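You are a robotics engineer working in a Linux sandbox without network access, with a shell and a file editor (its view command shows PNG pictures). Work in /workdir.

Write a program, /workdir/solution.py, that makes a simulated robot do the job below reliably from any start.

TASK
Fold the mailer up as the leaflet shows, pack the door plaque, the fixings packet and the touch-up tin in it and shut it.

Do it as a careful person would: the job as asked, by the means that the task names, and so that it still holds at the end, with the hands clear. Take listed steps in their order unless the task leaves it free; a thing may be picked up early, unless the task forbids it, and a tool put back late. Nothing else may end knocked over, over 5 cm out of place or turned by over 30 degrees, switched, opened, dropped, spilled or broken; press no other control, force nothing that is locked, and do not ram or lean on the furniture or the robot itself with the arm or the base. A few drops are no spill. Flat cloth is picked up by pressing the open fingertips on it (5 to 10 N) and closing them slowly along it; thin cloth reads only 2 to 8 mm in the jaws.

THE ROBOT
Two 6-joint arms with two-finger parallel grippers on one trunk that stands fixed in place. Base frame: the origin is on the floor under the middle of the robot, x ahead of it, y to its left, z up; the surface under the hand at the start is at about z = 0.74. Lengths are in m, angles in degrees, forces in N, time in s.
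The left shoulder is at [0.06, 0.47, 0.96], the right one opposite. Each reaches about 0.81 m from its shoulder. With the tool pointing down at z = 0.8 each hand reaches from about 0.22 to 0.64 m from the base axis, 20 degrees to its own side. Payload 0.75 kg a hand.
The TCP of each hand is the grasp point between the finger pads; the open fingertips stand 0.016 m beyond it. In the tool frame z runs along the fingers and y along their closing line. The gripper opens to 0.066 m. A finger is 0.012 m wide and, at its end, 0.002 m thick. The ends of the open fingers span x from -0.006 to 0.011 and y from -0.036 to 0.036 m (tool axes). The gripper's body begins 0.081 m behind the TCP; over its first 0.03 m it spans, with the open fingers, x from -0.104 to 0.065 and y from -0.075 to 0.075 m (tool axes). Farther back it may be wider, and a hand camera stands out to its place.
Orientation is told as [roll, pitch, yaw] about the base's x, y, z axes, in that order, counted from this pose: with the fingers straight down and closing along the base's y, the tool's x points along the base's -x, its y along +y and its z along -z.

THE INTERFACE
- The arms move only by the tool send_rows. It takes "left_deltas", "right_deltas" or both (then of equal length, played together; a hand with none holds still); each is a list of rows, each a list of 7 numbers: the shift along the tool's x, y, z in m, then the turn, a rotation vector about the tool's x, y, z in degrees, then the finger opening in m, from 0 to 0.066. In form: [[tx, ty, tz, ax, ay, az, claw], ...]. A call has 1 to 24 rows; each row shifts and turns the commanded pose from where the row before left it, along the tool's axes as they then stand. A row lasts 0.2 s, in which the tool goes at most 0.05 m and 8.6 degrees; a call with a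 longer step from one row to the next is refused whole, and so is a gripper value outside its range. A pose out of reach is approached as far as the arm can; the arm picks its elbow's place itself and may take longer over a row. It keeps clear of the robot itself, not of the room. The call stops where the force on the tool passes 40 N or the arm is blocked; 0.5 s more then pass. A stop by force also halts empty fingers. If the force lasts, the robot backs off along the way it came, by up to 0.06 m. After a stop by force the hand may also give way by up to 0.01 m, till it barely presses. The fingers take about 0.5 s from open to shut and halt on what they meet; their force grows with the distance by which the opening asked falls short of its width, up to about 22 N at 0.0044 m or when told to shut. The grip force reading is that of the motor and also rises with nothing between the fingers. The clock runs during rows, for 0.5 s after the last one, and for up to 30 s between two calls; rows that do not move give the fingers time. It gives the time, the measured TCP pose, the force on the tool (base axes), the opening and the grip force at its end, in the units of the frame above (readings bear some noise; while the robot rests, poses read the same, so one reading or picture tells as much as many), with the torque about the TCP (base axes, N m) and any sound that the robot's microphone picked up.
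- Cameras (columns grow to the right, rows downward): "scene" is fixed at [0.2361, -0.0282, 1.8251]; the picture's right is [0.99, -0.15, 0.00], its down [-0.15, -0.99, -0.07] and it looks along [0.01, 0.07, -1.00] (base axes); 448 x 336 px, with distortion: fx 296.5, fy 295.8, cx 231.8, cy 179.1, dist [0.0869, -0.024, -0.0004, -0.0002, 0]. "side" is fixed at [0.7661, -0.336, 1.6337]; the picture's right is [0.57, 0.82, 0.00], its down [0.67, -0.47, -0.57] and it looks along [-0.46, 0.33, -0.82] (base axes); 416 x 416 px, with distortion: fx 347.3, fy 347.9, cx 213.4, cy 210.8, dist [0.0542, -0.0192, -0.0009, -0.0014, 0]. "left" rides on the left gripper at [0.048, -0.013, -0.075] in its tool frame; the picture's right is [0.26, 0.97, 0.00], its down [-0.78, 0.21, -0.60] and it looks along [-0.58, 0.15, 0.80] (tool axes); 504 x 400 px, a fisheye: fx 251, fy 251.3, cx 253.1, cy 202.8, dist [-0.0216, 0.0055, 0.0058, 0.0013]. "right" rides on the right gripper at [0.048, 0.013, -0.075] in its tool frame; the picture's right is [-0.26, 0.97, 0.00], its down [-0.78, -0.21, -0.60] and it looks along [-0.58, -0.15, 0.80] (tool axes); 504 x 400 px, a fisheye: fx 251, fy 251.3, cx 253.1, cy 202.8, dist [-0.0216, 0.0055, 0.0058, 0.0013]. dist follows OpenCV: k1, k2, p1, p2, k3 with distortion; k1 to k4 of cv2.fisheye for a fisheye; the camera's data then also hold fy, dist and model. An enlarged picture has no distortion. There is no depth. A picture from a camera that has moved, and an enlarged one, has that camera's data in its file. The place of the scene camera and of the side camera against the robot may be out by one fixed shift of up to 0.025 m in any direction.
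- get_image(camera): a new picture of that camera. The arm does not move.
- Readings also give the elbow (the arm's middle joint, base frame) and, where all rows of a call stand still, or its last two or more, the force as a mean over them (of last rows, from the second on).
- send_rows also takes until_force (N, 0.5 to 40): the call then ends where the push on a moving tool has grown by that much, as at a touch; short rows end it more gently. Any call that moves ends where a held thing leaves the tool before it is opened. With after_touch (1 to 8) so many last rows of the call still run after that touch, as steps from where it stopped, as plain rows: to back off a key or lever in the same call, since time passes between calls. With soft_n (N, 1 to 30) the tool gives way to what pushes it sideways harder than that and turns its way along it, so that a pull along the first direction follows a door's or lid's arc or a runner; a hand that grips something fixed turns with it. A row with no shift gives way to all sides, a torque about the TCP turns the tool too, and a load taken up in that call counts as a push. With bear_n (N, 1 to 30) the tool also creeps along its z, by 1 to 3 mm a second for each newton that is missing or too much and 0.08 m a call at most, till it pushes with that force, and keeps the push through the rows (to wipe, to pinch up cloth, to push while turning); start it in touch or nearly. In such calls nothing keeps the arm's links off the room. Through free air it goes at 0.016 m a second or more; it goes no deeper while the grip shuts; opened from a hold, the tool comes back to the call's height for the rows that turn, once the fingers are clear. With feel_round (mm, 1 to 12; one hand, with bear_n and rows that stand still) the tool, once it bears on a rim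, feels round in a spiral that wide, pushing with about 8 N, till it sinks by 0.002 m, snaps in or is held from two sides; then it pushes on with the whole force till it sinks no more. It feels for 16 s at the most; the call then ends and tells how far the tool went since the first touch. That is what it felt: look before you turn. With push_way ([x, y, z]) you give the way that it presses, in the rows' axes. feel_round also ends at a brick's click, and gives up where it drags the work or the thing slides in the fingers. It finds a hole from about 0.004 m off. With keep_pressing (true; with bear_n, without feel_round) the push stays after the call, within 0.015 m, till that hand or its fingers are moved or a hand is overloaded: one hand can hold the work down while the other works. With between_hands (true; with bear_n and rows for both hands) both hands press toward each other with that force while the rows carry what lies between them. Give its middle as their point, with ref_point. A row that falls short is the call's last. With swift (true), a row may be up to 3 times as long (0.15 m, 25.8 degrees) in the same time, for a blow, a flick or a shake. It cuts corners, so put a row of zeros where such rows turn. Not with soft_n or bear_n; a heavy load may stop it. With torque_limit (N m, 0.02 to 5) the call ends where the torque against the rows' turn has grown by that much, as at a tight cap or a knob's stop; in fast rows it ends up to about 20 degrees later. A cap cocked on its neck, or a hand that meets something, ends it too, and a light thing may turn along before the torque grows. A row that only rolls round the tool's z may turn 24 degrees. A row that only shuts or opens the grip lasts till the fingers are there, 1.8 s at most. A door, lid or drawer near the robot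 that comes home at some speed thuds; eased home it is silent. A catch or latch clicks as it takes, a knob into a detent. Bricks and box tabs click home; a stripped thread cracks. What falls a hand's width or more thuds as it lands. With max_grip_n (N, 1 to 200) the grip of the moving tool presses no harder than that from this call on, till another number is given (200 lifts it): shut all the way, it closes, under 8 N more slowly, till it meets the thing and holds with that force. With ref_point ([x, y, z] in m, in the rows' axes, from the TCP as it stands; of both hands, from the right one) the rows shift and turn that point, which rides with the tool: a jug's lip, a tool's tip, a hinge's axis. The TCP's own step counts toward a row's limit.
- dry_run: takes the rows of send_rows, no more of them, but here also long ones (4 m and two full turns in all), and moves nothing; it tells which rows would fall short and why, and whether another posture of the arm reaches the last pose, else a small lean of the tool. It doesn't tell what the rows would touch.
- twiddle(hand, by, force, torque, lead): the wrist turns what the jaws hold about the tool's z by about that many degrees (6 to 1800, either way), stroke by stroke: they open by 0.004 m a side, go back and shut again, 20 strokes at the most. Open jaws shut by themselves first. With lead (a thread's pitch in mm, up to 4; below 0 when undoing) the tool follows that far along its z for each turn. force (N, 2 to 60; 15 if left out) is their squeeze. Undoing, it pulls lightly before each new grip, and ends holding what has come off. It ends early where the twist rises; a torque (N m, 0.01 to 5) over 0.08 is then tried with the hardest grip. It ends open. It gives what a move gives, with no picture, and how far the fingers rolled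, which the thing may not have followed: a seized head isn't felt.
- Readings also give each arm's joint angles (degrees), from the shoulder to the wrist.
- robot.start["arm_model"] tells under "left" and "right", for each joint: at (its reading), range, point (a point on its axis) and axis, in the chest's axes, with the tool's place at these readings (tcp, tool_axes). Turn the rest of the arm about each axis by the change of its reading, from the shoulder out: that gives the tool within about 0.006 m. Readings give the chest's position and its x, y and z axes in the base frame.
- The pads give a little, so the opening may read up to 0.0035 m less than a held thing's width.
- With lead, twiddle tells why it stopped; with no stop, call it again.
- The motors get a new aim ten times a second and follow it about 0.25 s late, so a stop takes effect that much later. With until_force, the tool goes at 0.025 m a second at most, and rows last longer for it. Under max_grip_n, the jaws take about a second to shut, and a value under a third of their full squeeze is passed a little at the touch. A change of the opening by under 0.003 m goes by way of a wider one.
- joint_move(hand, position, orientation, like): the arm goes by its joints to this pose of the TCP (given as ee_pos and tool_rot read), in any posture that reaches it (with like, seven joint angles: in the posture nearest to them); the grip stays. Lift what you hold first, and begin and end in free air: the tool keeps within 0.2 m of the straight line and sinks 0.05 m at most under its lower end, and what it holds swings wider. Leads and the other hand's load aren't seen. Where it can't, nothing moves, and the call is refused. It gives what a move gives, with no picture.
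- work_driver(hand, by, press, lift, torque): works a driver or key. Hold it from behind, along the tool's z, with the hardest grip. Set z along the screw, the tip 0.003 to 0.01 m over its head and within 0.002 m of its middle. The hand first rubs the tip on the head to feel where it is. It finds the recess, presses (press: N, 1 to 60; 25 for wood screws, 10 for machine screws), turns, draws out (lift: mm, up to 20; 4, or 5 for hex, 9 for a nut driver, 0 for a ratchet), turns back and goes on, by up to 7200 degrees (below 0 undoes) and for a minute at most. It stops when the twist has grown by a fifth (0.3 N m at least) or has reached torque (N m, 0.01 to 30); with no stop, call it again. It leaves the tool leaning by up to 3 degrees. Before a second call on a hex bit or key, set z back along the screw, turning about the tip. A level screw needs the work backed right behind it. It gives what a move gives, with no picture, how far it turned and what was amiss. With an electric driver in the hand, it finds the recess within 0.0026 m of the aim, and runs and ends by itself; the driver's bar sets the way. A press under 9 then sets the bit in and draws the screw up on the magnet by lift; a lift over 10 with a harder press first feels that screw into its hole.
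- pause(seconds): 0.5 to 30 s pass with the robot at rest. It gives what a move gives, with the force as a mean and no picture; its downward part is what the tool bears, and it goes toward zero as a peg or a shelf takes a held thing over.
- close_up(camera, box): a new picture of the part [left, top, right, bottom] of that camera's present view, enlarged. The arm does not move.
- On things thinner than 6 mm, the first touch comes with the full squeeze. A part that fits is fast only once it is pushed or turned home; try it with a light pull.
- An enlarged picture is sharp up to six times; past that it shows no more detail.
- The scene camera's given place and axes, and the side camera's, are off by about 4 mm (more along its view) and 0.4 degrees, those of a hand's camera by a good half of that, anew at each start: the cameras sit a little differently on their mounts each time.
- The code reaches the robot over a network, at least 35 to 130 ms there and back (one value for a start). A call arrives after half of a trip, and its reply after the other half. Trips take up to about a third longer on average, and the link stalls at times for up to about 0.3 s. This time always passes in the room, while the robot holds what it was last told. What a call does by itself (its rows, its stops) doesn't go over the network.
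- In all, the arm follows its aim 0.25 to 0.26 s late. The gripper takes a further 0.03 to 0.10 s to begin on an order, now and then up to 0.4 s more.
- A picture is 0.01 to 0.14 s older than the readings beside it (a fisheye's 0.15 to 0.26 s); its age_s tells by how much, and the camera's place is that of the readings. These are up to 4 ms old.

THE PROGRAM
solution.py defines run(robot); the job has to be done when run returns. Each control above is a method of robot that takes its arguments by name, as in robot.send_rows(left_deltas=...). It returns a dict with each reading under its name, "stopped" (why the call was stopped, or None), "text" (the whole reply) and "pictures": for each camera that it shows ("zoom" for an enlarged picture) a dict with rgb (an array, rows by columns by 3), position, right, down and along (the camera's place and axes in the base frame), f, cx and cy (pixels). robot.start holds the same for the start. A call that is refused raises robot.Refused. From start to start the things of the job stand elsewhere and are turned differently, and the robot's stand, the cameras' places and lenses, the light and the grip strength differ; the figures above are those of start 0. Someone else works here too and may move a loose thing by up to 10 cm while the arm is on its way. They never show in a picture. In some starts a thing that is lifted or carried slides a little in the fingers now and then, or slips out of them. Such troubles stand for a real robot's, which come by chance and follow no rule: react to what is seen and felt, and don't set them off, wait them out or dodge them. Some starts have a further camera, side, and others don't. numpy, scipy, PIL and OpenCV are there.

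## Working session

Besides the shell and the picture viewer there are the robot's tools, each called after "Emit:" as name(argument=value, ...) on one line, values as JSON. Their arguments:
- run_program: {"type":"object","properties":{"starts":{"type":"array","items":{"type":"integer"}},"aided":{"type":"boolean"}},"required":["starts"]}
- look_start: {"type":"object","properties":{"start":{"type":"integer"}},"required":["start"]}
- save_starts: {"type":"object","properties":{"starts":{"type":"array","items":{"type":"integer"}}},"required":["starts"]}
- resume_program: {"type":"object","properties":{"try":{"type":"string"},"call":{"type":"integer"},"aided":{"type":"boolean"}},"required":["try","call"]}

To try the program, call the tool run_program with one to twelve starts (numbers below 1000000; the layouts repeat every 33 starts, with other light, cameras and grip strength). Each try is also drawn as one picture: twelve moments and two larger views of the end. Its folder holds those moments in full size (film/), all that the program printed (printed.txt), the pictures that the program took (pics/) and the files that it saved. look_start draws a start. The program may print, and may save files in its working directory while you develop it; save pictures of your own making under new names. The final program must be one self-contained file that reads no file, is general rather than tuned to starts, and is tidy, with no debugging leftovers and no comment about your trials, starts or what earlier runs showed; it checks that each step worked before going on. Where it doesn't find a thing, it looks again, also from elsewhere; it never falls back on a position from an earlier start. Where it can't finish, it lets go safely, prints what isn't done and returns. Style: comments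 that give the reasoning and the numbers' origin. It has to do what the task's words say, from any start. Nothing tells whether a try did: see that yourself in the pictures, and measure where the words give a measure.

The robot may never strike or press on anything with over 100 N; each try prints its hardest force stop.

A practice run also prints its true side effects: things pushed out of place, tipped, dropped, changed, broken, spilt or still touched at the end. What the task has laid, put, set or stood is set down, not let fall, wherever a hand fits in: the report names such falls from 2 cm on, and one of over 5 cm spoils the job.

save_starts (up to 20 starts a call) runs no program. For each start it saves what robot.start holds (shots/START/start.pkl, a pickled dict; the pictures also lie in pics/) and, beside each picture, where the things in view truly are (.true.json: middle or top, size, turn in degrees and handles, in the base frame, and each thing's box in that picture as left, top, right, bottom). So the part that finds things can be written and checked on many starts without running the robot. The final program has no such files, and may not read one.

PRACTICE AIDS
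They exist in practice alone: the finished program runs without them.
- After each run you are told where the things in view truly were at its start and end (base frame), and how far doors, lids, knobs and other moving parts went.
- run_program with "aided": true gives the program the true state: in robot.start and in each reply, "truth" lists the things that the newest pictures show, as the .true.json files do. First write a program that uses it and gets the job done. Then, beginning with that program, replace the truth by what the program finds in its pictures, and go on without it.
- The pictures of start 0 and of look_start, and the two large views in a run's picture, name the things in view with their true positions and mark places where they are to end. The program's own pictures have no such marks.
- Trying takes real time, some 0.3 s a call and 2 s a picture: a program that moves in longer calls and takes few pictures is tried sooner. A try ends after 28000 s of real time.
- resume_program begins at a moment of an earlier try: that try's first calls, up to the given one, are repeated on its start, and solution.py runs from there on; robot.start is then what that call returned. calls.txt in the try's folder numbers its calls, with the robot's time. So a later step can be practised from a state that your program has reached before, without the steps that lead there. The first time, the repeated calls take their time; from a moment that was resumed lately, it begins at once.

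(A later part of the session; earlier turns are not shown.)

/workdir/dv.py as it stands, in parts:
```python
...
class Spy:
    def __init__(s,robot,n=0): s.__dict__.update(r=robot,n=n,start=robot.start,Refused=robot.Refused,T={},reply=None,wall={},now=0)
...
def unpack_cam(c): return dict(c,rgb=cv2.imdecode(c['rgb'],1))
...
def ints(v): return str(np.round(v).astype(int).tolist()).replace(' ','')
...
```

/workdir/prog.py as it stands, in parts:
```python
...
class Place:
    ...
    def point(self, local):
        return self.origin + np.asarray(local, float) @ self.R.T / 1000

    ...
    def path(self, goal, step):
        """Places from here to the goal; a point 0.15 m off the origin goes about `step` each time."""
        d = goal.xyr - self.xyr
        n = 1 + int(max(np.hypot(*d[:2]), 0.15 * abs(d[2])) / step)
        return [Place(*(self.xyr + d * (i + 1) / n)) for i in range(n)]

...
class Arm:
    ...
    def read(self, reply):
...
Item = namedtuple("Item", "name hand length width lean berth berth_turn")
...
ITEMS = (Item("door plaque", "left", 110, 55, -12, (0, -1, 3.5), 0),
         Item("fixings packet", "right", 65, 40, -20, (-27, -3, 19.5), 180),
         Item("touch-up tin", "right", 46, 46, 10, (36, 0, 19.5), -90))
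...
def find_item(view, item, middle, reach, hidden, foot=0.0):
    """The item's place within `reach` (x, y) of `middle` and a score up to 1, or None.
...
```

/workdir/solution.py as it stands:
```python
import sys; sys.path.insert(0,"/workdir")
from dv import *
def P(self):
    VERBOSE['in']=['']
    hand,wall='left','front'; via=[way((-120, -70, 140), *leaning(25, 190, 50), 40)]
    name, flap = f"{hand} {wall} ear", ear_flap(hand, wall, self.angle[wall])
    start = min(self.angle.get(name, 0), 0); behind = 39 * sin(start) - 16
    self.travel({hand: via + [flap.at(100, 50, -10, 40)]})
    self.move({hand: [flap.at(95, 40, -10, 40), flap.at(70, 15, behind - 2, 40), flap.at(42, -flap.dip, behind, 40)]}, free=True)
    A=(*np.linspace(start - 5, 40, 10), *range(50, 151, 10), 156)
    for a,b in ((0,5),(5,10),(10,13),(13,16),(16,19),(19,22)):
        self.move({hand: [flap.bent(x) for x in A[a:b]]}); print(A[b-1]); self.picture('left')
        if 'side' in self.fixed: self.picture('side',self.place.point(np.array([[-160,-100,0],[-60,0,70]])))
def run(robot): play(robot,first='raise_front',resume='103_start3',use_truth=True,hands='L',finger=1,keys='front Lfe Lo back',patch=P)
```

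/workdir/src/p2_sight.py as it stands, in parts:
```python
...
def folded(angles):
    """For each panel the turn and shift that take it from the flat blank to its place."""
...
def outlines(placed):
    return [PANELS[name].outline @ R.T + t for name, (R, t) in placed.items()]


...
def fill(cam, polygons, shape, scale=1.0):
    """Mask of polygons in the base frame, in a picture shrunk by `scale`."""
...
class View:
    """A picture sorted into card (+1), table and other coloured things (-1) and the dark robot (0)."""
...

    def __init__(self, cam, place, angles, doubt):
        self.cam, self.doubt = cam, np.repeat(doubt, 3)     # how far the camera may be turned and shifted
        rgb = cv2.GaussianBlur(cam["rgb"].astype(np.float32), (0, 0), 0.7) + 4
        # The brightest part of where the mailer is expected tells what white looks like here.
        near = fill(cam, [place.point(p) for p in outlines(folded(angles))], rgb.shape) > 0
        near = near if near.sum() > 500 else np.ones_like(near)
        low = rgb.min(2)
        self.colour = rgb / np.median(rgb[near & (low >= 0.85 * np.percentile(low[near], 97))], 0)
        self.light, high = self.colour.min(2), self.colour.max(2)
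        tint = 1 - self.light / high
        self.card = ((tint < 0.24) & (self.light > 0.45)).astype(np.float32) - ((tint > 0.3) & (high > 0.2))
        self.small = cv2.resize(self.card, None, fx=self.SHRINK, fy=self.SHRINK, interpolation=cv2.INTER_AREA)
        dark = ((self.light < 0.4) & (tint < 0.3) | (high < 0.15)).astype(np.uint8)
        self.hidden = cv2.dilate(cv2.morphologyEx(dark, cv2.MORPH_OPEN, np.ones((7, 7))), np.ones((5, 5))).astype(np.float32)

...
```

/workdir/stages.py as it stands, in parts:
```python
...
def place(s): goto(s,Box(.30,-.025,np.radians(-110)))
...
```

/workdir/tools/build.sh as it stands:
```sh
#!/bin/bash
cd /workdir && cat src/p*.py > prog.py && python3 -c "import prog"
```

```bash
cd /workdir; sed -n 330,600p src/p5_job.py; cat tools/go.sh; cat dv.py
```

```text
            self.move({"right": [wing_end(0, 9, z=4), wing_end(0, 8, z=0), wing_end(0, 8, up=-3, z=0), None]}, step=0.004)
            self.move({"right": [wing_end(0, -2, 9, -3, z=0), None]}, step=0.004)
            self.move({"right": [wing_end(a, -2, 9, a / 14) for a in (0, 7, 14, 21, 27)]})
            self.move({"right": [wing_end(a, -2, a / 4, a / 28) for a in (21, 15)] + [wing_end(12, 12)]})
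            self.look({"right wing": (9, 5)})
            if self.angle["right wing"] > 6:
                return
        raise Trouble("the wing does not come off the table")

    def lift_back(self):
        """Slip a finger under the wing and lift the lid and the back wall, far enough for the hand to fork the wall."""
        def under(a, most=0):
            return wing_edge(a, -7, 38, depth=-3, up=moment(0.4, a, most) / 145)

        self.move({"left": [lid_tip(6), lid_tip(30), floor_tip(30), floor_tip(12)],
                   "right": [wing_end(12, 14, z=35), wing_edge(0, 14, 25, z=30), wing_edge(0, 12, 35, z=20), wing_edge(0, 12, 35, z=10)]}, free=True)
        self.body.settle(*HANDS)
        self.move({"left": [floor_tip(6), floor_tip(6, 14), None]}, step=0.003)
        self.move({"right": [wing_edge(0, 9, 35, z=1), wing_edge(0, 9, 35, -3, z=1), None, wing_edge(0, -8, 35, -2, z=1), None]}, step=0.006)
        self.move({"right": [under(a) for a in range(4, 71, 4)] + [None] * 10})
        self.move({"right": [under(a, 70) for a in range(66, 33, -4)] + [wing_edge(33, 25, 38, depth=-8), wing_edge(36, 50, 34)]})
        self.look({"back": (23, 7), "lid": (10, 5), "right wing": (10, 5)})
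        self.expect("back", 16, 45)

    def pinch_back(self):
        rest = self.angle["back"]
        self.travel({"right": [way((190, 140, 130), leaning(20, 30)[0], -EX, 36), back_fork(rest, 165, 95, 30)]})
        self.move({"right": [back_fork(rest, 125, 80, -6), back_fork(rest, 112, 76, -9)]}, free=True)
        self.body.settle("right")
        self.move({"right": [back_fork(rest, 76, 57, -9), None]}, step=0.008)
        self.move({"right": [back_fork(a, load=1) for a in np.linspace(rest, 62, 11)[1:]]
                   + [back_fork(62, grip=g, load=1) for g in (30, 24, 18, 12, 6)]
                   + [shut(back_fork(62, grip=3, load=1)), None, None, back_pinch(58)]})
        self.look({"back": (58, 5)})
        self.expect("back", 48, 72)

    # ---- the front wall

    def carry_forward(self):
        """With the lid up the mailer fits farther out, where a hand has room in front of it."""
        self.move({"left": [floor_tip(6), floor_tip(50), way((-30, 0, 90), *leaning(29, 186, 35))]})
        self.move({"right": self.towards(self.WALL_SPOT, shifted(back_pinch(58), 0, 0, 3), 0.012) + [back_pinch(61, 3), None]})
        self.look({"back": (61, 4)}, loose=0.008)

    def crease_front(self):
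        """Pin the front wall and tip the floor up against it, so that the wall then stands off the table."""
        def tipped(pitch):
            return back_pinch(np.interp(pitch, [0, 25, 60], [61, 66, 96]), pitch=pitch)

        self.move({"left": [front_tip(60), front_tip(30), front_tip(14)]}, free=True)
        self.move({"left": [front_tip(7), front_tip(7, 14), None]}, step=0.003)
        self.move({"right": [pushing(tipped(a), np.array([0, -sin(a), cos(a)]) * moment(WALL, a) / 130) for a in range(4, 61, 4)] + [None] * 8})
        self.move({"left": [front_tip(7), front_tip(30), way((-70, -100, 100), *leaning(29, 186, 35))],
                   "right": [back_pinch(90, pitch=54)]}, step=0.015)
        self.move({"right": [tipped(a) for a in range(50, -1, -5)] + [back_pinch(62, 4), back_pinch(62, 8), None]})
        self.look({"front": (30, 8), "back": (62, 4)})
        self.expect("front", 18, 50)

    def raise_front(self):
        """Bend the front wall to 151 degrees so that it rests upright, and raise the back wall meanwhile."""
        def raised(a):
            return pushing(back_pinch(a), 0.6 * back_fork(a, load=1).push - 10 * EZ)

        rest = self.angle["front"]
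        behind = front_finger(rest)
        self.move({"left": [shifted(behind, 0, -10, 60), shifted(behind, 0, -10, 0)]}, free=True)
        self.move({"left": [front_finger(a) for a in np.linspace(rest, 151, 21)] + [None] * 2})
        self.body.pause(4)
        self.move({"left": [front_finger(a, 153) for a in (146, 138, 130)]})
        self.move({"right": [raised(a) for a in np.linspace(68, 92, 6)] + [back_pinch(92, 14)] + [None] * 5})
        free = front_finger(88, 153, gap=8)
        self.move({"left": [front_finger(a, 153) for a in np.linspace(122, 92, 5)] + [free, shifted(free, -20, 0, 50)]})
        self.look({"front": (86, 6), "back": (89, 4), "left front ear": (-12, 8), "right front ear": (-12, 8)})
        self.expect("front", 76, 100)

    # ---- ears and side walls

    def fold_ear(self, hand, wall, via=None):
        """Bend an ear to 156 degrees, so that it rests square to its wall."""
        name, flap = f"{hand} {wall} ear", ear_flap(hand, wall, self.angle[wall])
        start = min(self.angle.get(name, 0), 0)
        behind = 39 * sin(start) - 16
        if via is not None:
            self.travel({hand: via + [flap.at(100, 50, -10, 40)]})
        self.move({hand: [flap.at(95, 40, -10, 40), flap.at(70, 15, behind - 2, 40), flap.at(42, -flap.dip, behind, 40)]}, free=True)
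        self.move({hand: [flap.bent(a) for a in (*np.linspace(start - 5, 40, 10), *range(50, 151, 10), 156)] + [None] * 2})
        self.body.pause(2)
        self.move({hand: [flap.bent(a, 0) for a in (150, 135, 120, 105, 90)] + [flap.at(35, 15, 39, 50), flap.at(80, 45, 20, 50)]})
        self.look({name: (88, 8)})
        self.expect(name, 70, 115)

    def hook_side(self, hand, lift, lower, Y):
        """The other hand lifts the mailer, a finger goes under the side wall, and the mailer is set down again."""
        def finger(X, z, lean=46):
            return side_finger(hand, X, z, lean, 0, Y)

        other = HANDS[hand == "left"]
        self.move({other: lift, hand: [finger(230, 110, 40), finger(245, 50, 44), finger(243, 8), None]}, free=True)
        self.move({hand: [finger(220, 5), None]}, step=0.008)
        self.move({other: lower, hand: [finger(218, 7), side_push(hand, 14, 8, 46, 0, Y), None, None]})
        self.look({f"{hand} outer": (14, 5), f"{hand} top": (4, 3), f"{hand} inner": (4, 3)})
        self.expect(f"{hand} outer", 5, 30)

    def roll_side(self, hand, Y):
        """Raise the outer wall and roll the inner wall over the ears, all in one sweep of one finger."""
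        rise = zip((22, 30, 38, 46, 54, 62, 69, 75, 81, 86, 90), (10, 14, 18, 24, 30, 38, 46, 55, 65, 76, 90),
                   (46, 46, 46, 46, 46, 46, 45, 42, 38, 32, 28), (0, 0, 0, 0, 10, 25, 40, 50, 52, 52, 50),
                   (*np.linspace(Y, -27, 8), -25, -24, -22), (0, 0, 0, 0, 0, 1, 3, 6, 9, 13, 15))
        over = [side_roll(hand, *a) for a in ((105, 35, 22), (120, 37, 16), (135, 39, 10))]
        down = [side_roll(hand, *a) for a in ((147, 39, 6), (158, 38, 3), (168, 36, 0))]
        self.move({hand: [side_push(hand, *a) for a in rise] + over + [None]})
        self.move({hand: down + [side_pinch(hand, 14, z=34, Y=-15, forward=19), None]})
        self.look({f"{hand} outer": (90, 3), f"{hand} top": (72, 8), f"{hand} inner": (108, 8)})

    def click_side(self, hand):
        """Pinch the rolled wall and rock it under 20 N till its tabs click into the floor's slots."""
        def pinch(grip, down=0, **options):
            return side_pinch(hand, grip, down, **{"Y": 2, "forward": 24, **options})

        clicks = self.body.clicks
        self.move({hand: [pinch(22, z=32, Y=-10), pinch(22), pinch(14), pinch(0), None, None, pinch(0, 10)]})
        self.look()
        for _ in range(6):
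            if self.body.clicks > clicks:
                break
            self.move({hand: [pinch(0, 20, lean=7), pinch(0, 20, lean=-7), None]})
        if self.body.clicks == clicks:
            raise Trouble(f"the {hand} wall's tabs do not click")
        self.move({hand: [pinch(0, 4), pinch(20), None]})
        self.look({f"{hand} top": (82, 4), f"{hand} inner": (99, 4)})

    def left_side(self):
        self.fold_ear("left", "front", via=[way((-120, -70, 140), *leaning(25, 190, 50), 40)])
        self.fold_ear("left", "back")
        self.hook_side("left", [back_pinch(88, 3), back_pinch(76, pitch=7), back_pinch(70, pitch=24), None],
                       [back_pinch(76, pitch=8), back_pinch(86, 3), back_pinch(92, 16), None], 20)
        self.roll_side("left", 20)

    def hand_over(self):
        """The finished left wall becomes the handle, and the right hand lets the back wall go."""
        self.click_side("left")
        self.move({"left": [side_pinch("left", 16), side_pinch("left", 0), None, None, side_pinch("left", 0, 12)]})
        self.move({"right": [back_pinch(90, 2), back_fork(88, depth=-8, grip=16), back_fork(86, depth=-14, grip=30),
                             back_fork(86, 160, 112, -14, 30)]})
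        self.look({"back": (UPRIGHT, 3), "front": (UPRIGHT, 3)})
        self.slide(self.RIGHT_SPOT)

    def slide(self, spot):
        """The left hand slides the mailer by its wall."""
        held = self.held_at("left")
        self.move({"left": [pushing(held, -EZ)]})
        self.move({"left": self.towards(spot, pushing(held, (0, 0, 0)), 0.008) + [pushing(held, -12 * EZ), None]})
        self.look(loose=0.008)

    def right_side(self):
        self.fold_ear("right", "back", via=[])
        self.fold_ear("right", "front", via=[way((200, 0, 150), *leaning(30, 10, 90), 40)])
        held = self.held_at("left")

        def tipped(degrees, down):
            return pushing(swung(held, -EY, degrees, -95 * EX), -down * EZ)

        self.hook_side("right", [tipped(0, 4), tipped(8, 2), tipped(14, 2), None], [tipped(7, 2), tipped(0, 4), tipped(0, 10), None], -28)
        self.roll_side("right", -28)
        self.click_side("right")
        self.move({"right": [side_pinch("right", 30, z=100, Y=-30, forward=24)]})

    # ---- the lid's flaps

    def crease_tuck(self):
        """Twist the tuck to about 100 degrees, and pull the lid back meanwhile to make room for packing.

        It must rest at about 45 degrees: only its spring against the front wall holds the lid shut.
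        """
        self.slide(self.LID_SPOT)
        lid = self.angle["lid"]
        self.travel({"right": [tuck_fork(lid, 0, 50, off=90)]})
        self.move({"right": [tuck_fork(lid, 0, 50), tuck_fork(lid, 0, 18), tuck_fork(lid, 0, lead=25), None]}, free=True)
        self.move({"right": [tuck_fork(lid + (-48 - lid) * t, 105 * t, lead=42, load=4 * t) for t in np.linspace(0.1, 1, 10)] + [None] * 12})
        self.move({"right": [tuck_fork(-35, 85, lead=36, load=2), tuck_fork(-22, 65, lead=20), tuck_fork(-22, 60, 30, 10),
                             tuck_fork(-22, 60, 50), tuck_fork(-22, 60, 50, off=80)]})
        self.look({"lid": (-21, 6), "tuck": (45, 8)})
        self.expect("tuck", 30, 65)

    def fold_wing(self, hand):
        """Bend a wing to 166 degrees, so that it rests square to the lid and passes inside the wall."""
        def flap(ahead):        # the lid gives way to the push
            return wing_flap(hand, self.angle["lid"] + ahead)

        s = SIDE[hand]
        self.travel({hand: [way((200 * s, 20, 150), *leaning(55, 90 - 85 * s), 40), flap(0).at(100, 10, -18, 40)]})
        self.move({hand: [flap(0).at(45, 0, -18, 40)]}, free=True)
        self.move({hand: [flap(np.interp(a, [0, 40, 100], [2, 8, 3])).bent(a, 0.5)
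                          for a in (*np.linspace(10, 120, 13), 130, 140, 150, 166)] + [None] * 10})
        self.move({hand: [flap(3).bent(a, 0) for a in (150, 135, 120, 105, 90)] + [flap(3).at(35, 10, 42, 50), flap(3).at(90, 15, 25, 50)]})
        self.look({f"{hand} wing": (91, 6), "lid": (self.angle["lid"] + 2, 4)})
        self.expect(f"{hand} wing", 80, 115)

    def take_wall(self, hand, **stance):
        s = SIDE[hand]
        self.travel({hand: [way((190 * s, -20, 130), *leaning(30, 90 - 130 * s), 30), side_pinch(hand, 30, z=100, Y=-45)]})
        self.move({hand: [side_pinch(hand, g, **stance) for g in (30, 16, 0)] + [None, None, side_pinch(hand, 0, 12, **stance)]})

    def leave_wall(self, hand):
        held = pushing(self.held_at(hand), (0, 0, 0))
        opened = held._replace(grip=0.025)
        self.move({hand: [held, opened, None, shifted(opened, 0, -35, 70)]})

    def right_wing(self):
        self.fold_wing("right")
        self.slide(self.PACK_SPOT)
        self.leave_wall("left")
        self.look()

    def left_wing(self):
        self.take_wall("right", Y=-7, forward=31, lean=5)
        self.look()
        self.fold_wing("left")

    # ---- shutting

    def bring_lid_forward(self):
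        """While the wall is held, push the lid upright; unheld, the mailer would tip over."""
        lid = self.angle["lid"]
        self.travel({"left": [behind_lid(lid, 25, -140)]})
        self.move({"left": [behind_lid(lid, 12)]}, free=True)
        self.move({"left": [behind_lid(a, force=1.5) for a in np.linspace(lid, 18, 9)] + [None] * 6})
        self.move({"left": [behind_lid(10), behind_lid(2, 6), behind_lid(2, 15, -140)]})
        self.leave_wall("right")
        self.travel({"left": [way((-130, 0, 205), *leaning(45, 190, 70), 20)],
                     "right": [way((170, 100, 110), *leaning(55, 24)), backstop(30, 80)]})
        self.look({"lid": (5, 7)})

    def shut_lid(self):
        """Curl the tuck under one fingertip till it slips in behind the front wall, then press the lid down."""
        lid, tuck = self.angle["lid"], self.angle["tuck"]
        self.travel({"left": [on_tuck(lid, tuck, 4, 20, 44, 0, gap=20)]})
        self.move({"left": [on_tuck(lid, tuck, 4, 20, 44, 0, gap=5)], "right": [backstop(22)]}, free=True)
        self.body.settle(*HANDS)
        # From about 45 degrees on the push turns backward, so the other hand then backs the mailer.
        self.move({"left": [on_tuck(lid, tuck + 3, 4, 20, 44, 0.5), on_tuck((lid + 35) / 2, tuck + 10, 4, 30, 41),
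                            on_tuck(35, 60, 8, 50, 36), on_tuck(45, 68, 14, 66, 32), None],
                   "right": [None, backstop(12), backstop(3), backstop(0)]})
        extra = np.zeros(3)
        for pair in (((49, 76, 18), (52, 84, 22)), ((55, 91, 25), (58, 97, 28)), ((62, 99, 30), (65, 99, 31)), ((68, 99, 32), (71, 98, 33))):
            self.move({"left": [on_tuck(*a, 66, 30, 0.8, extra=extra) for a in pair] + [None]})
            extra = extra - 400 * self.body.error("left") @ self.place.R       # 0.4 N for each mm that the hand is off
        force = self.held_at("left").push

        def hand(tip, pitch, push):
            return closing_hand((24, *tip), pitch, 66, 30, push)

        # The hand pitches back, so that its far finger takes the lid over as the near one leaves the tuck.
        self.move({"left": [hand((-51, 69), 26, force), hand((-51, 70), 20, 0.7 * force - 3 * EZ), hand((-53, 73), 13, (0, 1, -7)), None]})
        self.move({"left": [hand((-56, 76), 5, -9 * EZ), hand((-60, 79), -3, -11 * EZ), hand((-64, 82), -12, -14 * EZ), None, None],
                   "right": [backstop(2), backstop(10)]})
        self.body.pause(3)
        self.move({"left": [hand((-64, z), -12, (0, 0, 0)) for z in (84, 100, 160)],
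                   "right": [backstop(22, 60), way((160, 100, 110), *leaning(55, 24))]})
        self.stand_back()
        self.look({"lid": (96, 8), "tuck": (82, 5)}, loose=0.008)
        self.expect("lid", 88, 110)


STEPS = (("survey", "finding the blank"), ("clear_table", "making room"), ("drag_blank", "placing the blank"),
         ("pry_wing", "raising the back wall"), ("lift_back", "raising the back wall"),
         ("pinch_back", "raising the back wall"), ("carry_forward", "raising the front wall"),
         ("crease_front", "raising the front wall"), ("raise_front", "raising the front wall"),
         ("left_side", "folding the left side"), ("hand_over", "folding the left side"), ("right_side", "folding the right side"),
         ("crease_tuck", "folding the lid's flaps"), ("right_wing", "folding the lid's flaps"), ("pack_items", "packing"),
         ("left_wing", "shutting the lid"), ("bring_lid_forward", "shutting the lid"), ("shut_lid", "shutting the lid"))
#!/bin/bash
# usage: go.sh "python kwargs for play"
cd /workdir; tools/build.sh || exit 1
printf 'import sys; sys.path.insert(0,"/workdir")\nfrom dv import *\ndef run(robot): play(robot,%s)\n' "$1" > solution.py; python3 -c "import solution"
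"""development wrapper: logs estimates against the truth, saves pictures and checkpoints"""
import sys,os,glob,pickle,time,traceback,inspect; sys.path.insert(0,'/workdir')
import prog
from prog import *
np.set_printoptions(precision=1,suppress=True,linewidth=220)
NAME={'front wall':'front','back wall':'back','lid':'lid','tuck flap':'tuck'}
for h in HANDS:
    for a,b in(('outer wall','outer'),('wall top','top'),('inner wall','inner'),('back ear','back ear'),('front ear','front ear'),('lid wing','wing')): NAME[f'{h} {a}']=f'{h} {b}'
def short(k): return k if ' ' not in k else k[0].upper()+''.join(w[0] for w in k.split()[1:])
LOC=pickle.load(open('/workdir/cache/loc.pkl','rb'))
OLD={'front':'front','back':'back','lid':'lid','tuck':'tuck'}
for h,n in(('left','L'),('right','R')):
    for a,b in(('outer','outer'),('top','top'),('inner','inner'),('back ear','earB'),('front ear','earF'),('wing','wing')): OLD[f'{h} {a}']=b+n
def tang(T): return {NAME[n[7:]]:t['now'] for n,t in T.items() if 'now' in t}
def tplace(T,last):
    now=tang(T); F=folded(dict(last,**now)); A,W=[],[]
    if 'mailer' in T: A.append([0,0]); W.append(T['mailer']['centre'][:2])
    for n,t in T.items():
        if 'now' not in t: continue
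        k=NAME[n[7:]]; j=k; ok=True
        while PANELS[j].parent: ok&=j in now; j=PANELS[j].parent
        if ok:
            for p,w in zip(LOC[OLD[k]],(t['centre'],t['pivot'])): A.append((F[k][0]@p+F[k][1])[:2]); W.append(w[:2])
    if not A or (len(A)<=3 and 'mailer' not in T): return None
    A=np.array(A)/1000; W=np.array(W); a,w=A-A.mean(0),W-W.mean(0)
    yaw=np.arctan2(np.sum(a[:,0]*w[:,1]-a[:,1]*w[:,0]),np.sum(a*w)) if len(A)>3 else np.radians(T['mailer']['yaw'])
    return Place(*(W.mean(0)-rot([0,0,yaw])[:2,:2]@A.mean(0)),yaw)
class Spy:
    def __init__(s,robot,n=0): s.__dict__.update(r=robot,n=n,start=robot.start,Refused=robot.Refused,T={},reply=None,wall={},now=0)
    def __getattr__(s,k):
        f=getattr(s.r,k)
        def g(**a):
            s.n+=1; t=time.time(); r=s.reply=f(**a); s.wall[k]=s.wall.get(k,0)+time.time()-t
            s.now=r.get('time',s.now)
            if k in('get_image','close_up'): s.T.update({t['name']:t for t in r.get('truth',[])})
            x=[l[:110] for l in r['text'].split('\n') if l.startswith(('stopped','heard')) or 'out of reach' in l]
            if x: print('   >>',where(),s.now,x)
            s.live={t['name']:t for t in r.get('truth',[])}
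            return r
        return g
def where():
    f=[x for x in inspect.stack(0) if x.filename.endswith('prog.py') and x.function not in('move','travel','send','go_on','<lambda>','<listcomp>','look','view','picture','look_widely')]
    return f'{f[0].function}:{f[0].lineno}' if f else ''
def pack_cam(c): return dict(c,rgb=cv2.imencode('.png',c['rgb'])[1])
def unpack_cam(c): return dict(c,rgb=cv2.imdecode(c['rgb'],1))
VERBOSE={}
_take=Body.take
def take(b,reply):
    _take(b,reply); j=VERBOSE.get('job'); w=where()
    if j and any(w.startswith(k) for k in VERBOSE['in']):
        o=f'    {w} {reply["time"]:.0f}s'
        for h,a in b.arm.items():
            if h[0].upper() in VERBOSE['hands']:
                p,g=j.place.own(a.pose),j.place.own(a.goal); f=VERBOSE['finger']
                tip=p.p+p.R@(1000*TIP+[0,f*p.grip*500,0])
                o+=f' {h[0].upper()}{np.round(tip,1)} e{ints(p.p-g.p)} g{p.grip*1000:.1f} F{ints(np.array(reply[h+"_wrist_force"])@j.place.R)}'
        now=tang(b.robot.live); m=b.robot.live.get('mailer',{})
        print(o,' '.join(f'{short(k)}={v:g}' for k,v in now.items() if short(k) in VERBOSE['keys']),f't{m["tilt"]}' if m.get('tilt') else '')
    return reply
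Body.take=take
class Dev(Job):
    use_truth=False; count=0; gauge=None; last={}; keep=True
    def picture(s,name,around=None):
        c=Job.picture(s,name,around); s.pics=getattr(s,'pics',[])[-3:]+[(name,pack_cam(c))]; return c
    def truth(s):
        T=s.robot.T; s.last=dict(s.last,**tang(T)); p=tplace(T,s.last)
        if p is None: return None
        if s.gauge is None: return p
        a,b=s.gauge; return Place(*b.point(a.local(p.origin))[:2],p.yaw+b.yaw-a.yaw)
    def record(s,kind,prior,n):
        s.count+=1; p=s.truth(); now=tang(s.robot.T); o=f'#{s.count} {where()} {s.robot.now:.0f}s'
        if p:
            o+=f' moved{ints(np.r_[prior[0].local(p.origin)[:2],np.degrees(p.yaw-prior[0].yaw)])} err{np.r_[p.local(s.place.origin)[:2],np.degrees(s.place.yaw-p.yaw)]}'
            t=s.robot.T.get('mailer',{}).get('tilt'); o+=f' TILT{t}' if t else ''
            ch=prior[2] or {}
            o+=' '+' '.join(f'{short(k)}={v:.0f}({s.angle.get(k,0)-v:+.0f})' for k,v in now.items() if k in ch or abs(s.angle.get(k,0)-v)>5 or abs(v-prior[1].get(k,0))>5)
            if s.keep: pickle.dump(dict(kind=kind,where=where(),prior=prior,pics=s.pics[-n:],place=p,angles=dict(s.last),now=now,tilt=t,white=getattr(s,'white',None),arms={h:(a.q,a.opening,a.pose) for h,a in s.arm.items()}),open(f'look{s.count:03d}.pkl','wb'))
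            if s.use_truth and s.gauge:
                s.place=p; s.angle=dict(s.angle,**{k:v for k,v in now.items() if k in s.angle})
        else:
            o+=f' at{ints(s.place.xyr*[1000,1000,57.3])} '+' '.join(f'{short(k)}={s.angle[k]:.0f}' for k in prior[2] or {})
            if s.keep: pickle.dump(dict(kind=kind,where=where(),prior=prior,pics=s.pics[-n:],place=s.place,angles=dict(s.angle),now={},tilt=0,white=getattr(s,'white',None)),open(f'look{s.count:03d}.pkl','wb'))
        print(o,f'sup{ints(np.sum(list(s.fit.support.values()),0))}')
    def look(s,changed=None,**k):
        s.robot.T.clear(); prior=(s.place,dict(s.angle),changed,k); Job.look(s,changed,**k); s.record('look',prior,len(k.get('cameras','abc')))
    def look_widely(s,*a):
        s.robot.T.clear(); prior=(s.place,dict(s.angle),None,a); r=Job.look_widely(s,*a); s.record('wide',prior,1); return r
    def calibrate(s):
        ok=Job.calibrate(s); s.gauge=None; p=s.truth()
        if ok:
            print('misfit',np.array(s.misfit),'gauge',p and (s.place.xyr-p.xyr)*[1000,1000,57.3],'scene',s.fixed['scene'][1]*np.repeat([57.3,1000],3))
            for h,a in s.arm.items(): print(' ',h,np.degrees(a.errors[:6]),a.errors[6:9]*1e3)
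            s.gauge=p and (p,s.place)
        return ok
    def spot_item(s,item,views,*a):
        r=Job.spot_item(s,item,views,*a); t=s.robot.T.get(item.name); e=''; s.count+=1; p=None
        if t and s.gauge:
            g,b=s.gauge; p=Place(*b.point(g.local(np.array(t['centre'])))[:2],np.radians(t['yaw'])+b.yaw-g.yaw)
            if r[0]: e=(r[0].xyr-p.xyr)*[1000,1000,57.3]; e[2]=(e[2]+90)%180-90 if item.length>46 else 0
        if s.keep: pickle.dump(dict(kind='item',item=item,args=a,pics=s.pics[-1:],place=s.place,angles=dict(s.angle),truth=p,white=getattr(s,'white',None)),open(f'item{s.count:03d}.pkl','wb'))
        print(f'#{s.count}',item.name[-6:],s.pics[-1][0],r[0] and ints(r[0].xyr*[1000,1000,57.3]),f'{r[1]:.2f}',e); return r
def ints(v): return str(np.round(v).astype(int).tolist()).replace(' ','')
def save(j,name):
    spy=j.robot; j.robot=j.body.robot=None; pickle.dump((j,spy.n,spy.start),open(f'ck_{name}.pkl','wb')); j.robot=j.body.robot=spy; print(f'== {name} {spy.n}')
def play(robot,first=None,last=None,resume=None,use_truth=False,verbose='',hands='LR',finger=0,keys='',patch=None):
    names=[n for n,_ in STEPS]; out=sys.stdout; sys.stdout=open('log.txt','w',1); end='ok'
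    if resume:
        j,n,start=pickle.load(open(glob.glob('/workdir/runs/%s*/ck_%s.pkl'%(resume if isinstance(resume,str) else '%03d_'%resume,first))[0],'rb')); j.robot=j.body.robot=Spy(robot,n); j.robot.start=start; names=names[names.index(first)+1:]
    else: j=Dev(Spy(robot))
    j.use_truth=use_truth; t=time.time(); VERBOSE.update({'job':j,'in':verbose.split(),'hands':hands,'finger':finger,'keys':keys.split()})
    if patch: sys.stdout=out; return patch(j)
    try:
        for n in names:
            getattr(j,n)(); save(j,n)
            if n==last: break
    except Exception as e:
        end=f'FAILED in {n}: {e!r}'; print('FAILED',repr(e)); print(''.join(traceback.format_tb(e.__traceback__)[1:5]))
        for c in('scene',)+HANDS: j.picture(c,j.surroundings(.08))
    print('wall',round(time.time()-t),{k:round(v) for k,v in j.robot.wall.items()})

    sys.stdout=out; print(end)
```

```bash
cd /workdir; ls -d runs/10*; for s in 22 8; do echo "--- $s"; grep -v "^  [lr]" runs/103_start$s/log.txt | cut -c1-170 | sed -n '/== raise_front/,$p' | head -60; done; grep -h "== " runs/103_start{3,14,27}/log.txt | grep -E "raise_front|crease_front"; cat /tmp/x1.py
```

```text
runs/100_start27
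runs/101_start27
runs/101_start3
runs/102_start27
runs/103_start14
runs/103_start22
runs/103_start27
runs/103_start3
runs/103_start8
runs/103_start9
runs/104_start3
--- 22
== raise_front 153
#29 fold_ear:1461 253s moved[4,1,1] err[-1.  -0.1 -0. ] Lfe=80(+0) sup[289,421]
#30 fold_ear:1461 268s moved[0,0,0] err[-0.7  0.2  0. ] Lbe=91(+0) sup[298,418]
#31 hook_side:1473 277s moved[5,-4,1] err[-1.   0.2 -0. ] Li=6(-1) Lt=7(-0) Lo=9(+1) sup[287,372]
   >> roll_side:1484 283.4 ['stopped in row 7 (left hand): the held thing left the tool; the commanded pose is now the measured one']
#32 roll_side:1485 285s moved[0,1,0] err[-0.4  0.1  0.2] TILT1 Lfe=89(-10) Li=105(+3) Lo=90(+1) Lt=68(+4) sup[181,259]
== left_side 180
#33 click_side:1494 288s moved[0,2,-1] err[-0.4 -0.1  0. ] Li=110(-5) sup[159,256]
   >> click_side:1498 291.4 ['heard: click, click']
#34 click_side:1502 294s moved[0,0,0] err[-0.2  0.2 -0. ] Li=102(-3) Lt=78(+4) sup[162,271]
#35 hand_over:1517 299s moved[2,-5,1] err[ 0.8 -0.1  0.1] TILT1 front=83(-1) back=87(+1) sup[262,390]
#36 slide:1525 304s moved[1,-6,-1] err[-0.7  0.4  0.1]  sup[236,341]
== hand_over 199
#37 fold_ear:1461 322s moved[0,-1,0] err[-0.8  0.5  0.2]  sup[213,305]
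#38 fold_ear:1461 343s moved[-1,1,1] err[-0.8 -0.2  0.1] Rfe=88(+1) sup[252,419]
#39 hook_side:1473 352s moved[1,1,0] err[-1.  -0.3  0.2] TILT1 Ri=6(-1) Rt=7(-2) Ro=11(+2) sup[265,420]
   >> roll_side:1484 358.9 ['stopped in row 8 (right hand): the held thing left the tool; the commanded pose is now the measured one']
#40 roll_side:1485 360s moved[0,3,2] err[-0.7  1.9  0.7] TILT2 Ri=107(+1) Rt=70(+3) Ro=90(-1) sup[128,327]
#41 click_side:1494 364s moved[1,2,1] err[-0.8  2.1  0.1]  sup[160,264]
   >> click_side:1498 366.4 ['heard: click, click']
#42 click_side:1502 369s moved[0,0,0] err[-1.5  0.2  0. ] Rt=78(+5) Ri=102(-3) sup[142,295]
== right_side 238
#43 slide:1525 374s moved[-1,-1,-2] err[-0.8 -0.4  0.1]  sup[170,323]
#44 crease_tuck:1554 396s moved[0,-1,0] err[-0.2 -1.   0.1] lid=-18(+0) tuck=42(+7) sup[222,417]
== crease_tuck 252
#45 fold_wing:1568 422s moved[0,-1,0] err[-1.2 -0.8  0.2] TILT1 Rw=94(-1) lid=-18(+2) sup[221,419]
#46 slide:1525 426s moved[0,1,0] err[-0.9 -0.9  0. ]  sup[223,422]
#47 right_wing:1585 430s moved[1,-2,-1] err[-0.8 -0.7  0.4]  sup[289,551]
== right_wing 271
#48 plaque left [298,356,22] 0.80 [-3.5  5.4  2.1]
#49 pack:1332 459s moved[0,0,0] err[-1.1 -0.4  0.1]  sup[254,596]
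#50 packet right [500,-358,149] 0.80 [4.6 1.5 0.5]
#51 pack:1332 488s moved[-12,1,3] err[-0.6 -0.4  0.1] Rw=75(+19) sup[264,658]
#52 up tin right None 0.00 
#53 up tin scene [384,-418,0] 0.73 [0.1 1.4 0. ]
#54 up tin right None 0.00 
#55 up tin scene [384,-418,0] 0.73 [0.1 1.4 0. ]
#56 up tin right None 0.00 
#57 up tin scene [384,-418,0] 0.74 [0.1 1.4 0. ]
#58 up tin right None 0.00 
#59 up tin scene [384,-418,0] 0.75 [0.1 1.4 0. ]
#60 up tin right None 0.00 
#61 up tin scene [384,-418,0] 0.73 [0.1 1.4 0. ]
#62 up tin right None 0.00 
#63 up tin scene [384,-418,1] 0.73 [0.1 1.9 0. ]
FAILED Trouble('the touch-up tin could not be picked up')
  File "/workdir/prog.py", line 1340, in pack_items
    self.pack(item)
    ~~~~~~~~~^^^^^^
  File "/workdir/prog.py", line 1314, in pack
    stance = self.pick(item, [(item.lean, 0)])
  File "/workdir/prog.py", line 1263, in pick
    raise Trouble(f"the {item.name} could not be picked up")

wall 954 {'send_rows': 660, 'close_up': 43, 'get_image': 193, 'pause': 23}
--- 8
== raise_front 117
#18 fold_ear:1461 198s moved[3,0,1] err[-0.1 -0.8 -0. ] Lfe=87(-0) sup[264,382]
#19 fold_ear:1461 212s moved[0,0,0] err[ 0.1 -0.4 -0. ] Lbe=89(+0) sup[311,375]
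#20 hook_side:1473 222s moved[3,-4,2] err[ 0.2 -0.4  0. ] Li=7(-1) Lt=8(-2) Lo=10(+2) sup[262,304]
   >> roll_side:1484 228.7 ['stopped in row 10 (left hand): the held thing left the tool; the commanded pose is now the measured one']
#21 roll_side:1485 230s moved[-2,2,-1] err[ 0.3 -1.6  0.3] TILT1 Li=101(+7) Lo=89(+1) Lt=72(+0) sup[155,263]
== left_side 144
#22 click_side:1494 233s moved[0,0,0] err[ 0.4 -1.6  0.3] Li=110(-9) sup[140,215]
   >> click_side:1498 235.8 ['heard: click, click']
#23 click_side:1502 238s moved[0,0,0] err[ 0.5 -1.5  0.3] Li=100(-1) Lt=79(+3) sup[150,236]
#24 hand_over:1517 244s moved[1,-5,2] err[-0.3 -1.1  0.3] TILT1 back=86(-0) front=83(-0) sup[248,403]
#25 slide:1525 248s moved[-6,-1,-2] err[ 0.1 -0.9  0.1]  sup[242,338]
== hand_over 163
#26 fold_ear:1461 267s moved[0,0,0] err[-0.1 -0.6  0.1]  sup[251,332]
#27 fold_ear:1461 288s moved[-1,1,1] err[ 0.2 -0.8  0.1] Rfe=89(+1) sup[265,444]
#28 hook_side:1473 297s moved[3,-4,-1] err[-0.2 -0.1  0. ] Ri=7(+1) Rt=8(-1) Ro=12(+0) sup[278,402]
   >> roll_side:1484 303.2 ['stopped in row 7 (right hand): the held thing left the tool; the commanded pose is now the measured one']
#29 roll_side:1485 305s moved[0,1,1] err[-0.8  1.8  0.5] TILT1 Ri=103(+5) Ro=90(-0) Rt=71(-1) sup[127,269]
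#30 click_side:1494 308s moved[0,1,1] err[0.2 1.  0.2] Ri=111(-8) sup[141,238]
   >> click_side:1498 311.5 ['heard: click, click']
#31 click_side:1502 314s moved[0,0,0] err[-0.3  0.5  0.1] Ri=101(-2) Rt=79(+3) sup[137,238]
== right_side 202
#32 slide:1525 320s moved[0,0,-1] err[-0.1 -0.   0. ]  sup[180,303]
#33 crease_tuck:1554 341s moved[-1,-1,0] err[ 0.8 -0.3  0.1] lid=-19(+0) tuck=44(+11) sup[235,450]
== crease_tuck 216
#34 fold_wing:1568 366s moved[0,-1,0] err[ 0.5 -0.7  0.2] Rw=93(+2) lid=-21(+1) sup[272,569]
#35 slide:1525 370s moved[-1,2,0] err[ 0.6 -1.3  0.2]  sup[252,517]
#36 right_wing:1585 374s moved[1,-2,-1] err[ 0.6 -1.5  0.3]  sup[307,646]
== right_wing 235
#37 plaque left [298,360,90] 0.63 [ 0.1  1.3 -0.3]
#38 pack:1332 403s moved[-1,-2,1] err[ 0.3 -2.5  0.1]  sup[268,646]
#39 packet right None 0.00 
#40 packet scene [577,-376,0] 0.59 [-0.4  3.5  4.7]
#41 packet right None 0.00 
#42 packet scene [577,-376,0] 0.58 [-0.4  3.5  4.7]
#43 packet right None 0.00 
#44 packet scene [577,-376,0] 0.58 [-0.4  3.5  4.7]
#45 packet right None 0.00 
#46 packet scene [577,-376,0] 0.57 [-0.4  3.5  4.7]
#47 packet right None 0.00 
#48 packet scene [577,-376,0] 0.58 [-0.4  3.5  4.7]
#49 packet right None 0.00 
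#50 packet scene [577,-376,0] 0.57 [-0.4  3.5  4.7]
FAILED Trouble('the fixings packet could not be picked up')
  File "/workdir/prog.py", line 1340, in pack_items
    self.pack(item)
    ~~~~~~~~~^^^^^^
  File "/workdir/prog.py", line 1314, in pack
    stance = self.pick(item, [(item.lean, 0)])
  File "/workdir/prog.py", line 1263, in pick
    raise Trouble(f"the {item.name} could not be picked up")

wall 860 {'send_rows': 604, 'close_up': 39, 'get_image': 166, 'pause': 26}
== crease_front 126
== raise_front 135
== crease_front 119
== raise_front 128
== crease_front 108
== raise_front 117
import sys; sys.path.insert(0,"/workdir")
from dv import *
def P(self):
    VERBOSE['in']=['']
    hand,wall='left','front'; via=[way((-120, -70, 140), *leaning(25, 190, 50), 40)]
    name, flap = f"{hand} {wall} ear", ear_flap(hand, wall, self.angle[wall])
    start = min(self.angle.get(name, 0), 0); behind = 39 * sin(start) - 16
    self.travel({hand: via + [flap.at(100, 50, -10, 40)]})
    self.move({hand: [flap.at(95, 40, -10, 40), flap.at(70, 15, behind - 2, 40), flap.at(42, -flap.dip, behind, 40)]}, free=True)
    A=(*np.linspace(start - 5, 40, 10), *range(50, 151, 10), 156)
    for a,b in ((0,5),(5,10),(10,13),(13,16),(16,19),(19,22)):
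        self.move({hand: [flap.bent(x) for x in A[a:b]]}); print(A[b-1]); self.picture('left')
        if 'side' in self.fixed: self.picture('side',self.place.point(np.array([[-160,-100,0],[-60,0,70]])))
def run(robot): play(robot,first='raise_front',resume='103_start3',use_truth=True,hands='L',finger=1,keys='front Lfe Lo back',patch=P)
```

```bash
cd /workdir; cat tools/items.py; cat tools/looks.py; ls runs/10[13]_*/item*.pkl | wc -l; ls runs/*/look*.pkl | wc -l; df -h /workdir | tail -1
```

```text
import sys,glob,pickle; sys.path.insert(0,'/workdir')
from dv import *
def show(fs,out,cols=4,sc=.7):
    ims=[]
    for f in fs:
        d=pickle.load(open(f,'rb')); n,c=d['pics'][-1]; c=unpack_cam(c); im=c['rgb'].copy(); it=Item(*d['item'])
        if d['truth']: cv2.polylines(im,[np.round(project(c,d['truth'].point(item_outline(it)+[0,0,16]))).astype(np.int32)],True,(0,255,0),1)
        cv2.putText(im,f[5:-4],(3,14),0,.5,(255,255,0)); ims.append(cv2.resize(im,(int(504*sc),int(400*sc)),interpolation=cv2.INTER_AREA))
    while len(ims)%cols: ims.append(0*ims[0])
    cv2.imwrite(out,np.vstack([np.hstack(ims[i:i+cols]) for i in range(0,len(ims),cols)])[...,::-1])
if __name__=='__main__': show(sys.argv[2:],sys.argv[1])
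import sys,glob,pickle; sys.path.insert(0,'/workdir')
from dv import *
def draw(c,place,angles,col=(0,255,0),im=None):
    im=c['rgb'].copy() if im is None else im; pl=folded(angles); n,l,o=visible_edges(place.local(c['position']),pl)
    for u in project(c,place.point(on_panels(n,l,pl))): cv2.circle(im,tuple(np.round(np.clip(u,-9,999)).astype(int).tolist()),1,col,-1)
    return im
def show(fs,out,sc=.8,model=True):
    rows=[]
    for f in fs:
        d=pickle.load(open(f,'rb')); ims=[]
        for n,c in d['pics']:
            c=unpack_cam(c); im=draw(c,d['place'],d['angles']) if model else c['rgb'].copy()
            cv2.putText(im,f[5:-4],(3,14),0,.5,(255,0,0)); ims.append(cv2.resize(im,(int(504*sc),int(400*sc)),interpolation=cv2.INTER_AREA))
        while len(ims)<3: ims.append(0*ims[0])
        rows.append(np.hstack(ims[:3]))
    cv2.imwrite(out,np.vstack(rows)[...,::-1])
if __name__=='__main__': show(sys.argv[3:],'view/a.png',float(sys.argv[1]),int(sys.argv[2]))
79
148
/dev/vda        252G  2.6G   79G   4% /
```

```bash
cd /workdir; python3 - <<'E'
import re
s=open('src/p2_sight.py').read()
s=s.replace('''    def __init__(self, cam, place, angles, doubt):
        self.cam, self.doubt = cam, np.repeat(doubt, 3)     # how far the camera may be turned and shifted
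        rgb = cv2.GaussianBlur(cam["rgb"].astype(np.float32), (0, 0), 0.7) + 4
        # The brightest part of where the mailer is expected tells what white looks like here.
        near = fill(cam, [place.point(p) for p in outlines(folded(angles))], rgb.shape) > 0
        near = near if near.sum() > 500 else np.ones_like(near)
        low = rgb.min(2)
        self.colour = rgb / np.median(rgb[near & (low >= 0.85 * np.percentile(low[near], 97))], 0)
''','''    def __init__(self, cam, place, angles, doubt, white=None):
        self.cam, self.doubt = cam, np.repeat(doubt, 3)     # how far the camera may be turned and shifted
        rgb = cv2.GaussianBlur(cam["rgb"].astype(np.float32), (0, 0), 0.7) + 4
        if white is None:       # the brightest part of where the mailer is expected tells what white looks like
            near = fill(cam, [place.point(p) for p in outlines(folded(angles))], rgb.shape) > 0
            near = near if near.sum() > 500 else np.ones_like(near)
            low = rgb.min(2)
            white = np.median(rgb[near & (low >= 0.85 * np.percentile(low[near], 97))], 0)
        self.white, self.colour = white, rgb / white
''')
open('src/p2_sight.py','w').write(s)
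E
tools/build.sh
cat > /tmp/i1.py <<'E'
import sys; sys.path.insert(0,'/workdir')
from dv import *
for run in sorted(glob.glob('/workdir/runs/10[13]_*')):
    W={}
    for f in sorted(glob.glob(run+'/look*.pkl')):
        d=pickle.load(open(f,'rb'))
        for n,c in d['pics']:
            W.setdefault(n,[]).append(View(unpack_cam(c),d['place'],d['angles'],(0,0)).white)
    if not W: continue
    print(run[-12:],{n:(ints(w[0]),ints(np.median(w,0))) for n,w in W.items()})
    seen=set()
    for f in sorted(glob.glob(run+'/item*.pkl')):
        d=pickle.load(open(f,'rb')); n,c=d['pics'][-1]; it=Item(*d['item']); it=[i for i in ITEMS if i.name==it.name][0]
        if n=='scene' or n not in W: continue
        key=(it.name,n,ints(c['position']*100))
        if key in seen: continue
        seen.add(key)
        c=unpack_cam(c); v=View(c,d['place'],d['angles'],(0,0),W[n][0]); a=d['args'] or ((0.44,0),(0.28,.56))
        r=find_item(v,it,*a,[d['place'].point(p) for p in outlines(folded(d['angles']))]); e=''
        if r and d['truth']: e=(r[0].xyr-d['truth'].xyr)*[1000,1000,57.3]; e[2]=(e[2]+90)%180-90 if it.length>46 else 0
        print('  ',f[-7:-4],it.name[-6:],n,len(d['args']),r and round(r[1],2),e,'median',ints(np.median(c['rgb'].reshape(-1,3),0)))
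E
python3 /tmp/i1.py
```

```text
/101_start27 {'scene': ('[258,255,247]', '[234,226,217]'), 'left': ('[200,188,179]', '[224,211,201]'), 'right': ('[207,195,184]', '[218,206,197]')}
   006 packet right 2 0.46 [ 0.6  1.5 -0.1] median [140,98,69]
   007 up tin right 2 0.72 [1.1 7.4 0. ] median [146,102,72]
s/101_start3 {'scene': ('[251,239,223]', '[210,198,183]'), 'left': ('[217,218,207]', '[218,218,207]'), 'right': ('[247,241,226]', '[251,246,232]')}
   006 up tin right 0 0.72 [-2.3 -2.4  0. ] median [199,151,106]
   007 up tin left 0 0.46 [-0.3  3.1  0. ] median [127,98,74]
   008 plaque left 2 0.74 [ 1.   1.1 -0.2] median [133,101,73]
   009 packet right 2 0.63 [ 4.7  2.3 -1.8] median [197,148,102]
   010 up tin right 2 0.7 [-6.8  2.6  0. ] median [175,131,90]
/103_start14 {'scene': ('[232,233,232]', '[217,219,218]'), 'left': ('[204,207,207]', '[208,211,211]'), 'right': ('[213,213,210]', '[190,189,187]')}
   006 up tin right 0 0.79 [ 0.2 -0.5  0. ] median [123,95,71]
   007 plaque left 2 0.75 [-1.1 -0.   0.5] median [121,93,71]
   008 packet right 2 0.67 [ 1.9  3.9 -0.5] median [153,117,85]
   009 up tin right 2 0.78 [-5.8  5.   0. ] median [140,105,78]
/103_start22 {'scene': ('[214,203,205]', '[177,168,169]'), 'left': ('[239,230,224]', '[239,230,223]'), 'right': ('[200,184,175]', '[238,222,211]')}
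   006 packet right 0 0.35 [-145.1  215.9  -82.7] median [175,127,90]
   007 packet left 0 None  median [132,96,73]
   008 plaque left 2 0.69 [5. 4. 0.] median [141,101,73]
   009 packet right 2 0.44 [-2.1  7.9 -1.2] median [165,117,84]
   014 packet right 0 0.59 [ 2.9 -0.1  0.5] median [170,125,93]
   016 up tin right 2 0.78 [9.3 7.1 0. ] median [161,111,78]
   048 plaque left 2 0.75 [-3.   5.9  1.5] median [133,100,77]
   050 packet right 2 0.73 [5.6 0.5 1.1] median [179,131,93]
   052 up tin right 2 0.72 [ 0.1 -4.6  0. ] median [194,137,98]
   054 up tin right 2 0.6 [ 2.1 -0.6  0. ] median [193,137,97]
   056 up tin right 2 0.59 [ 0.6 -0.6  0. ] median [201,143,102]
/103_start27 {'scene': ('[258,255,247]', '[234,226,216]'), 'left': ('[199,187,179]', '[228,215,206]'), 'right': ('[207,195,185]', '[211,197,184]')}
   006 packet right 2 0.48 [ 0.4  2.7 -0.1] median [140,99,69]
   007 up tin right 2 0.73 [2.4 6.6 0. ] median [146,103,72]
s/103_start3 {'scene': ('[251,239,223]', '[211,200,185]'), 'left': ('[202,202,192]', '[213,213,201]'), 'right': ('[258,253,237]', '[256,251,237]')}
   006 up tin right 0 0.74 [ 3.5 -1.   0. ] median [199,151,106]
   007 plaque left 2 0.77 [ 0.2  1.1 -0.2] median [138,106,76]
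   008 packet right 2 0.65 [ 5.5  1.2 -0.6] median [197,148,102]
   009 up tin right 2 0.71 [-4.  1.  0.] median [167,124,85]
s/103_start8 {'scene': ('[258,232,199]', '[258,222,189]'), 'left': ('[259,259,258]', '[259,259,257]'), 'right': ('[259,253,230]', '[259,257,232]')}
   006 packet right 0 0.75 [-2.9 -0.5  2.4] median [183,143,100]
   007 plaque left 2 0.69 [-0.5 -0.8 -0.4] median [115,86,63]
   008 up tin right 2 0.7 [1. 2. 0.] median [176,123,81]
   037 plaque left 2 0.63 [ 0.1  1.3 -0.3] median [186,150,113]
   039 packet right 2 0.61 [ 5.6 -1.5  1.3] median [181,147,98]
s/103_start9 {'scene': ('[247,221,193]', '[247,221,193]')}
```

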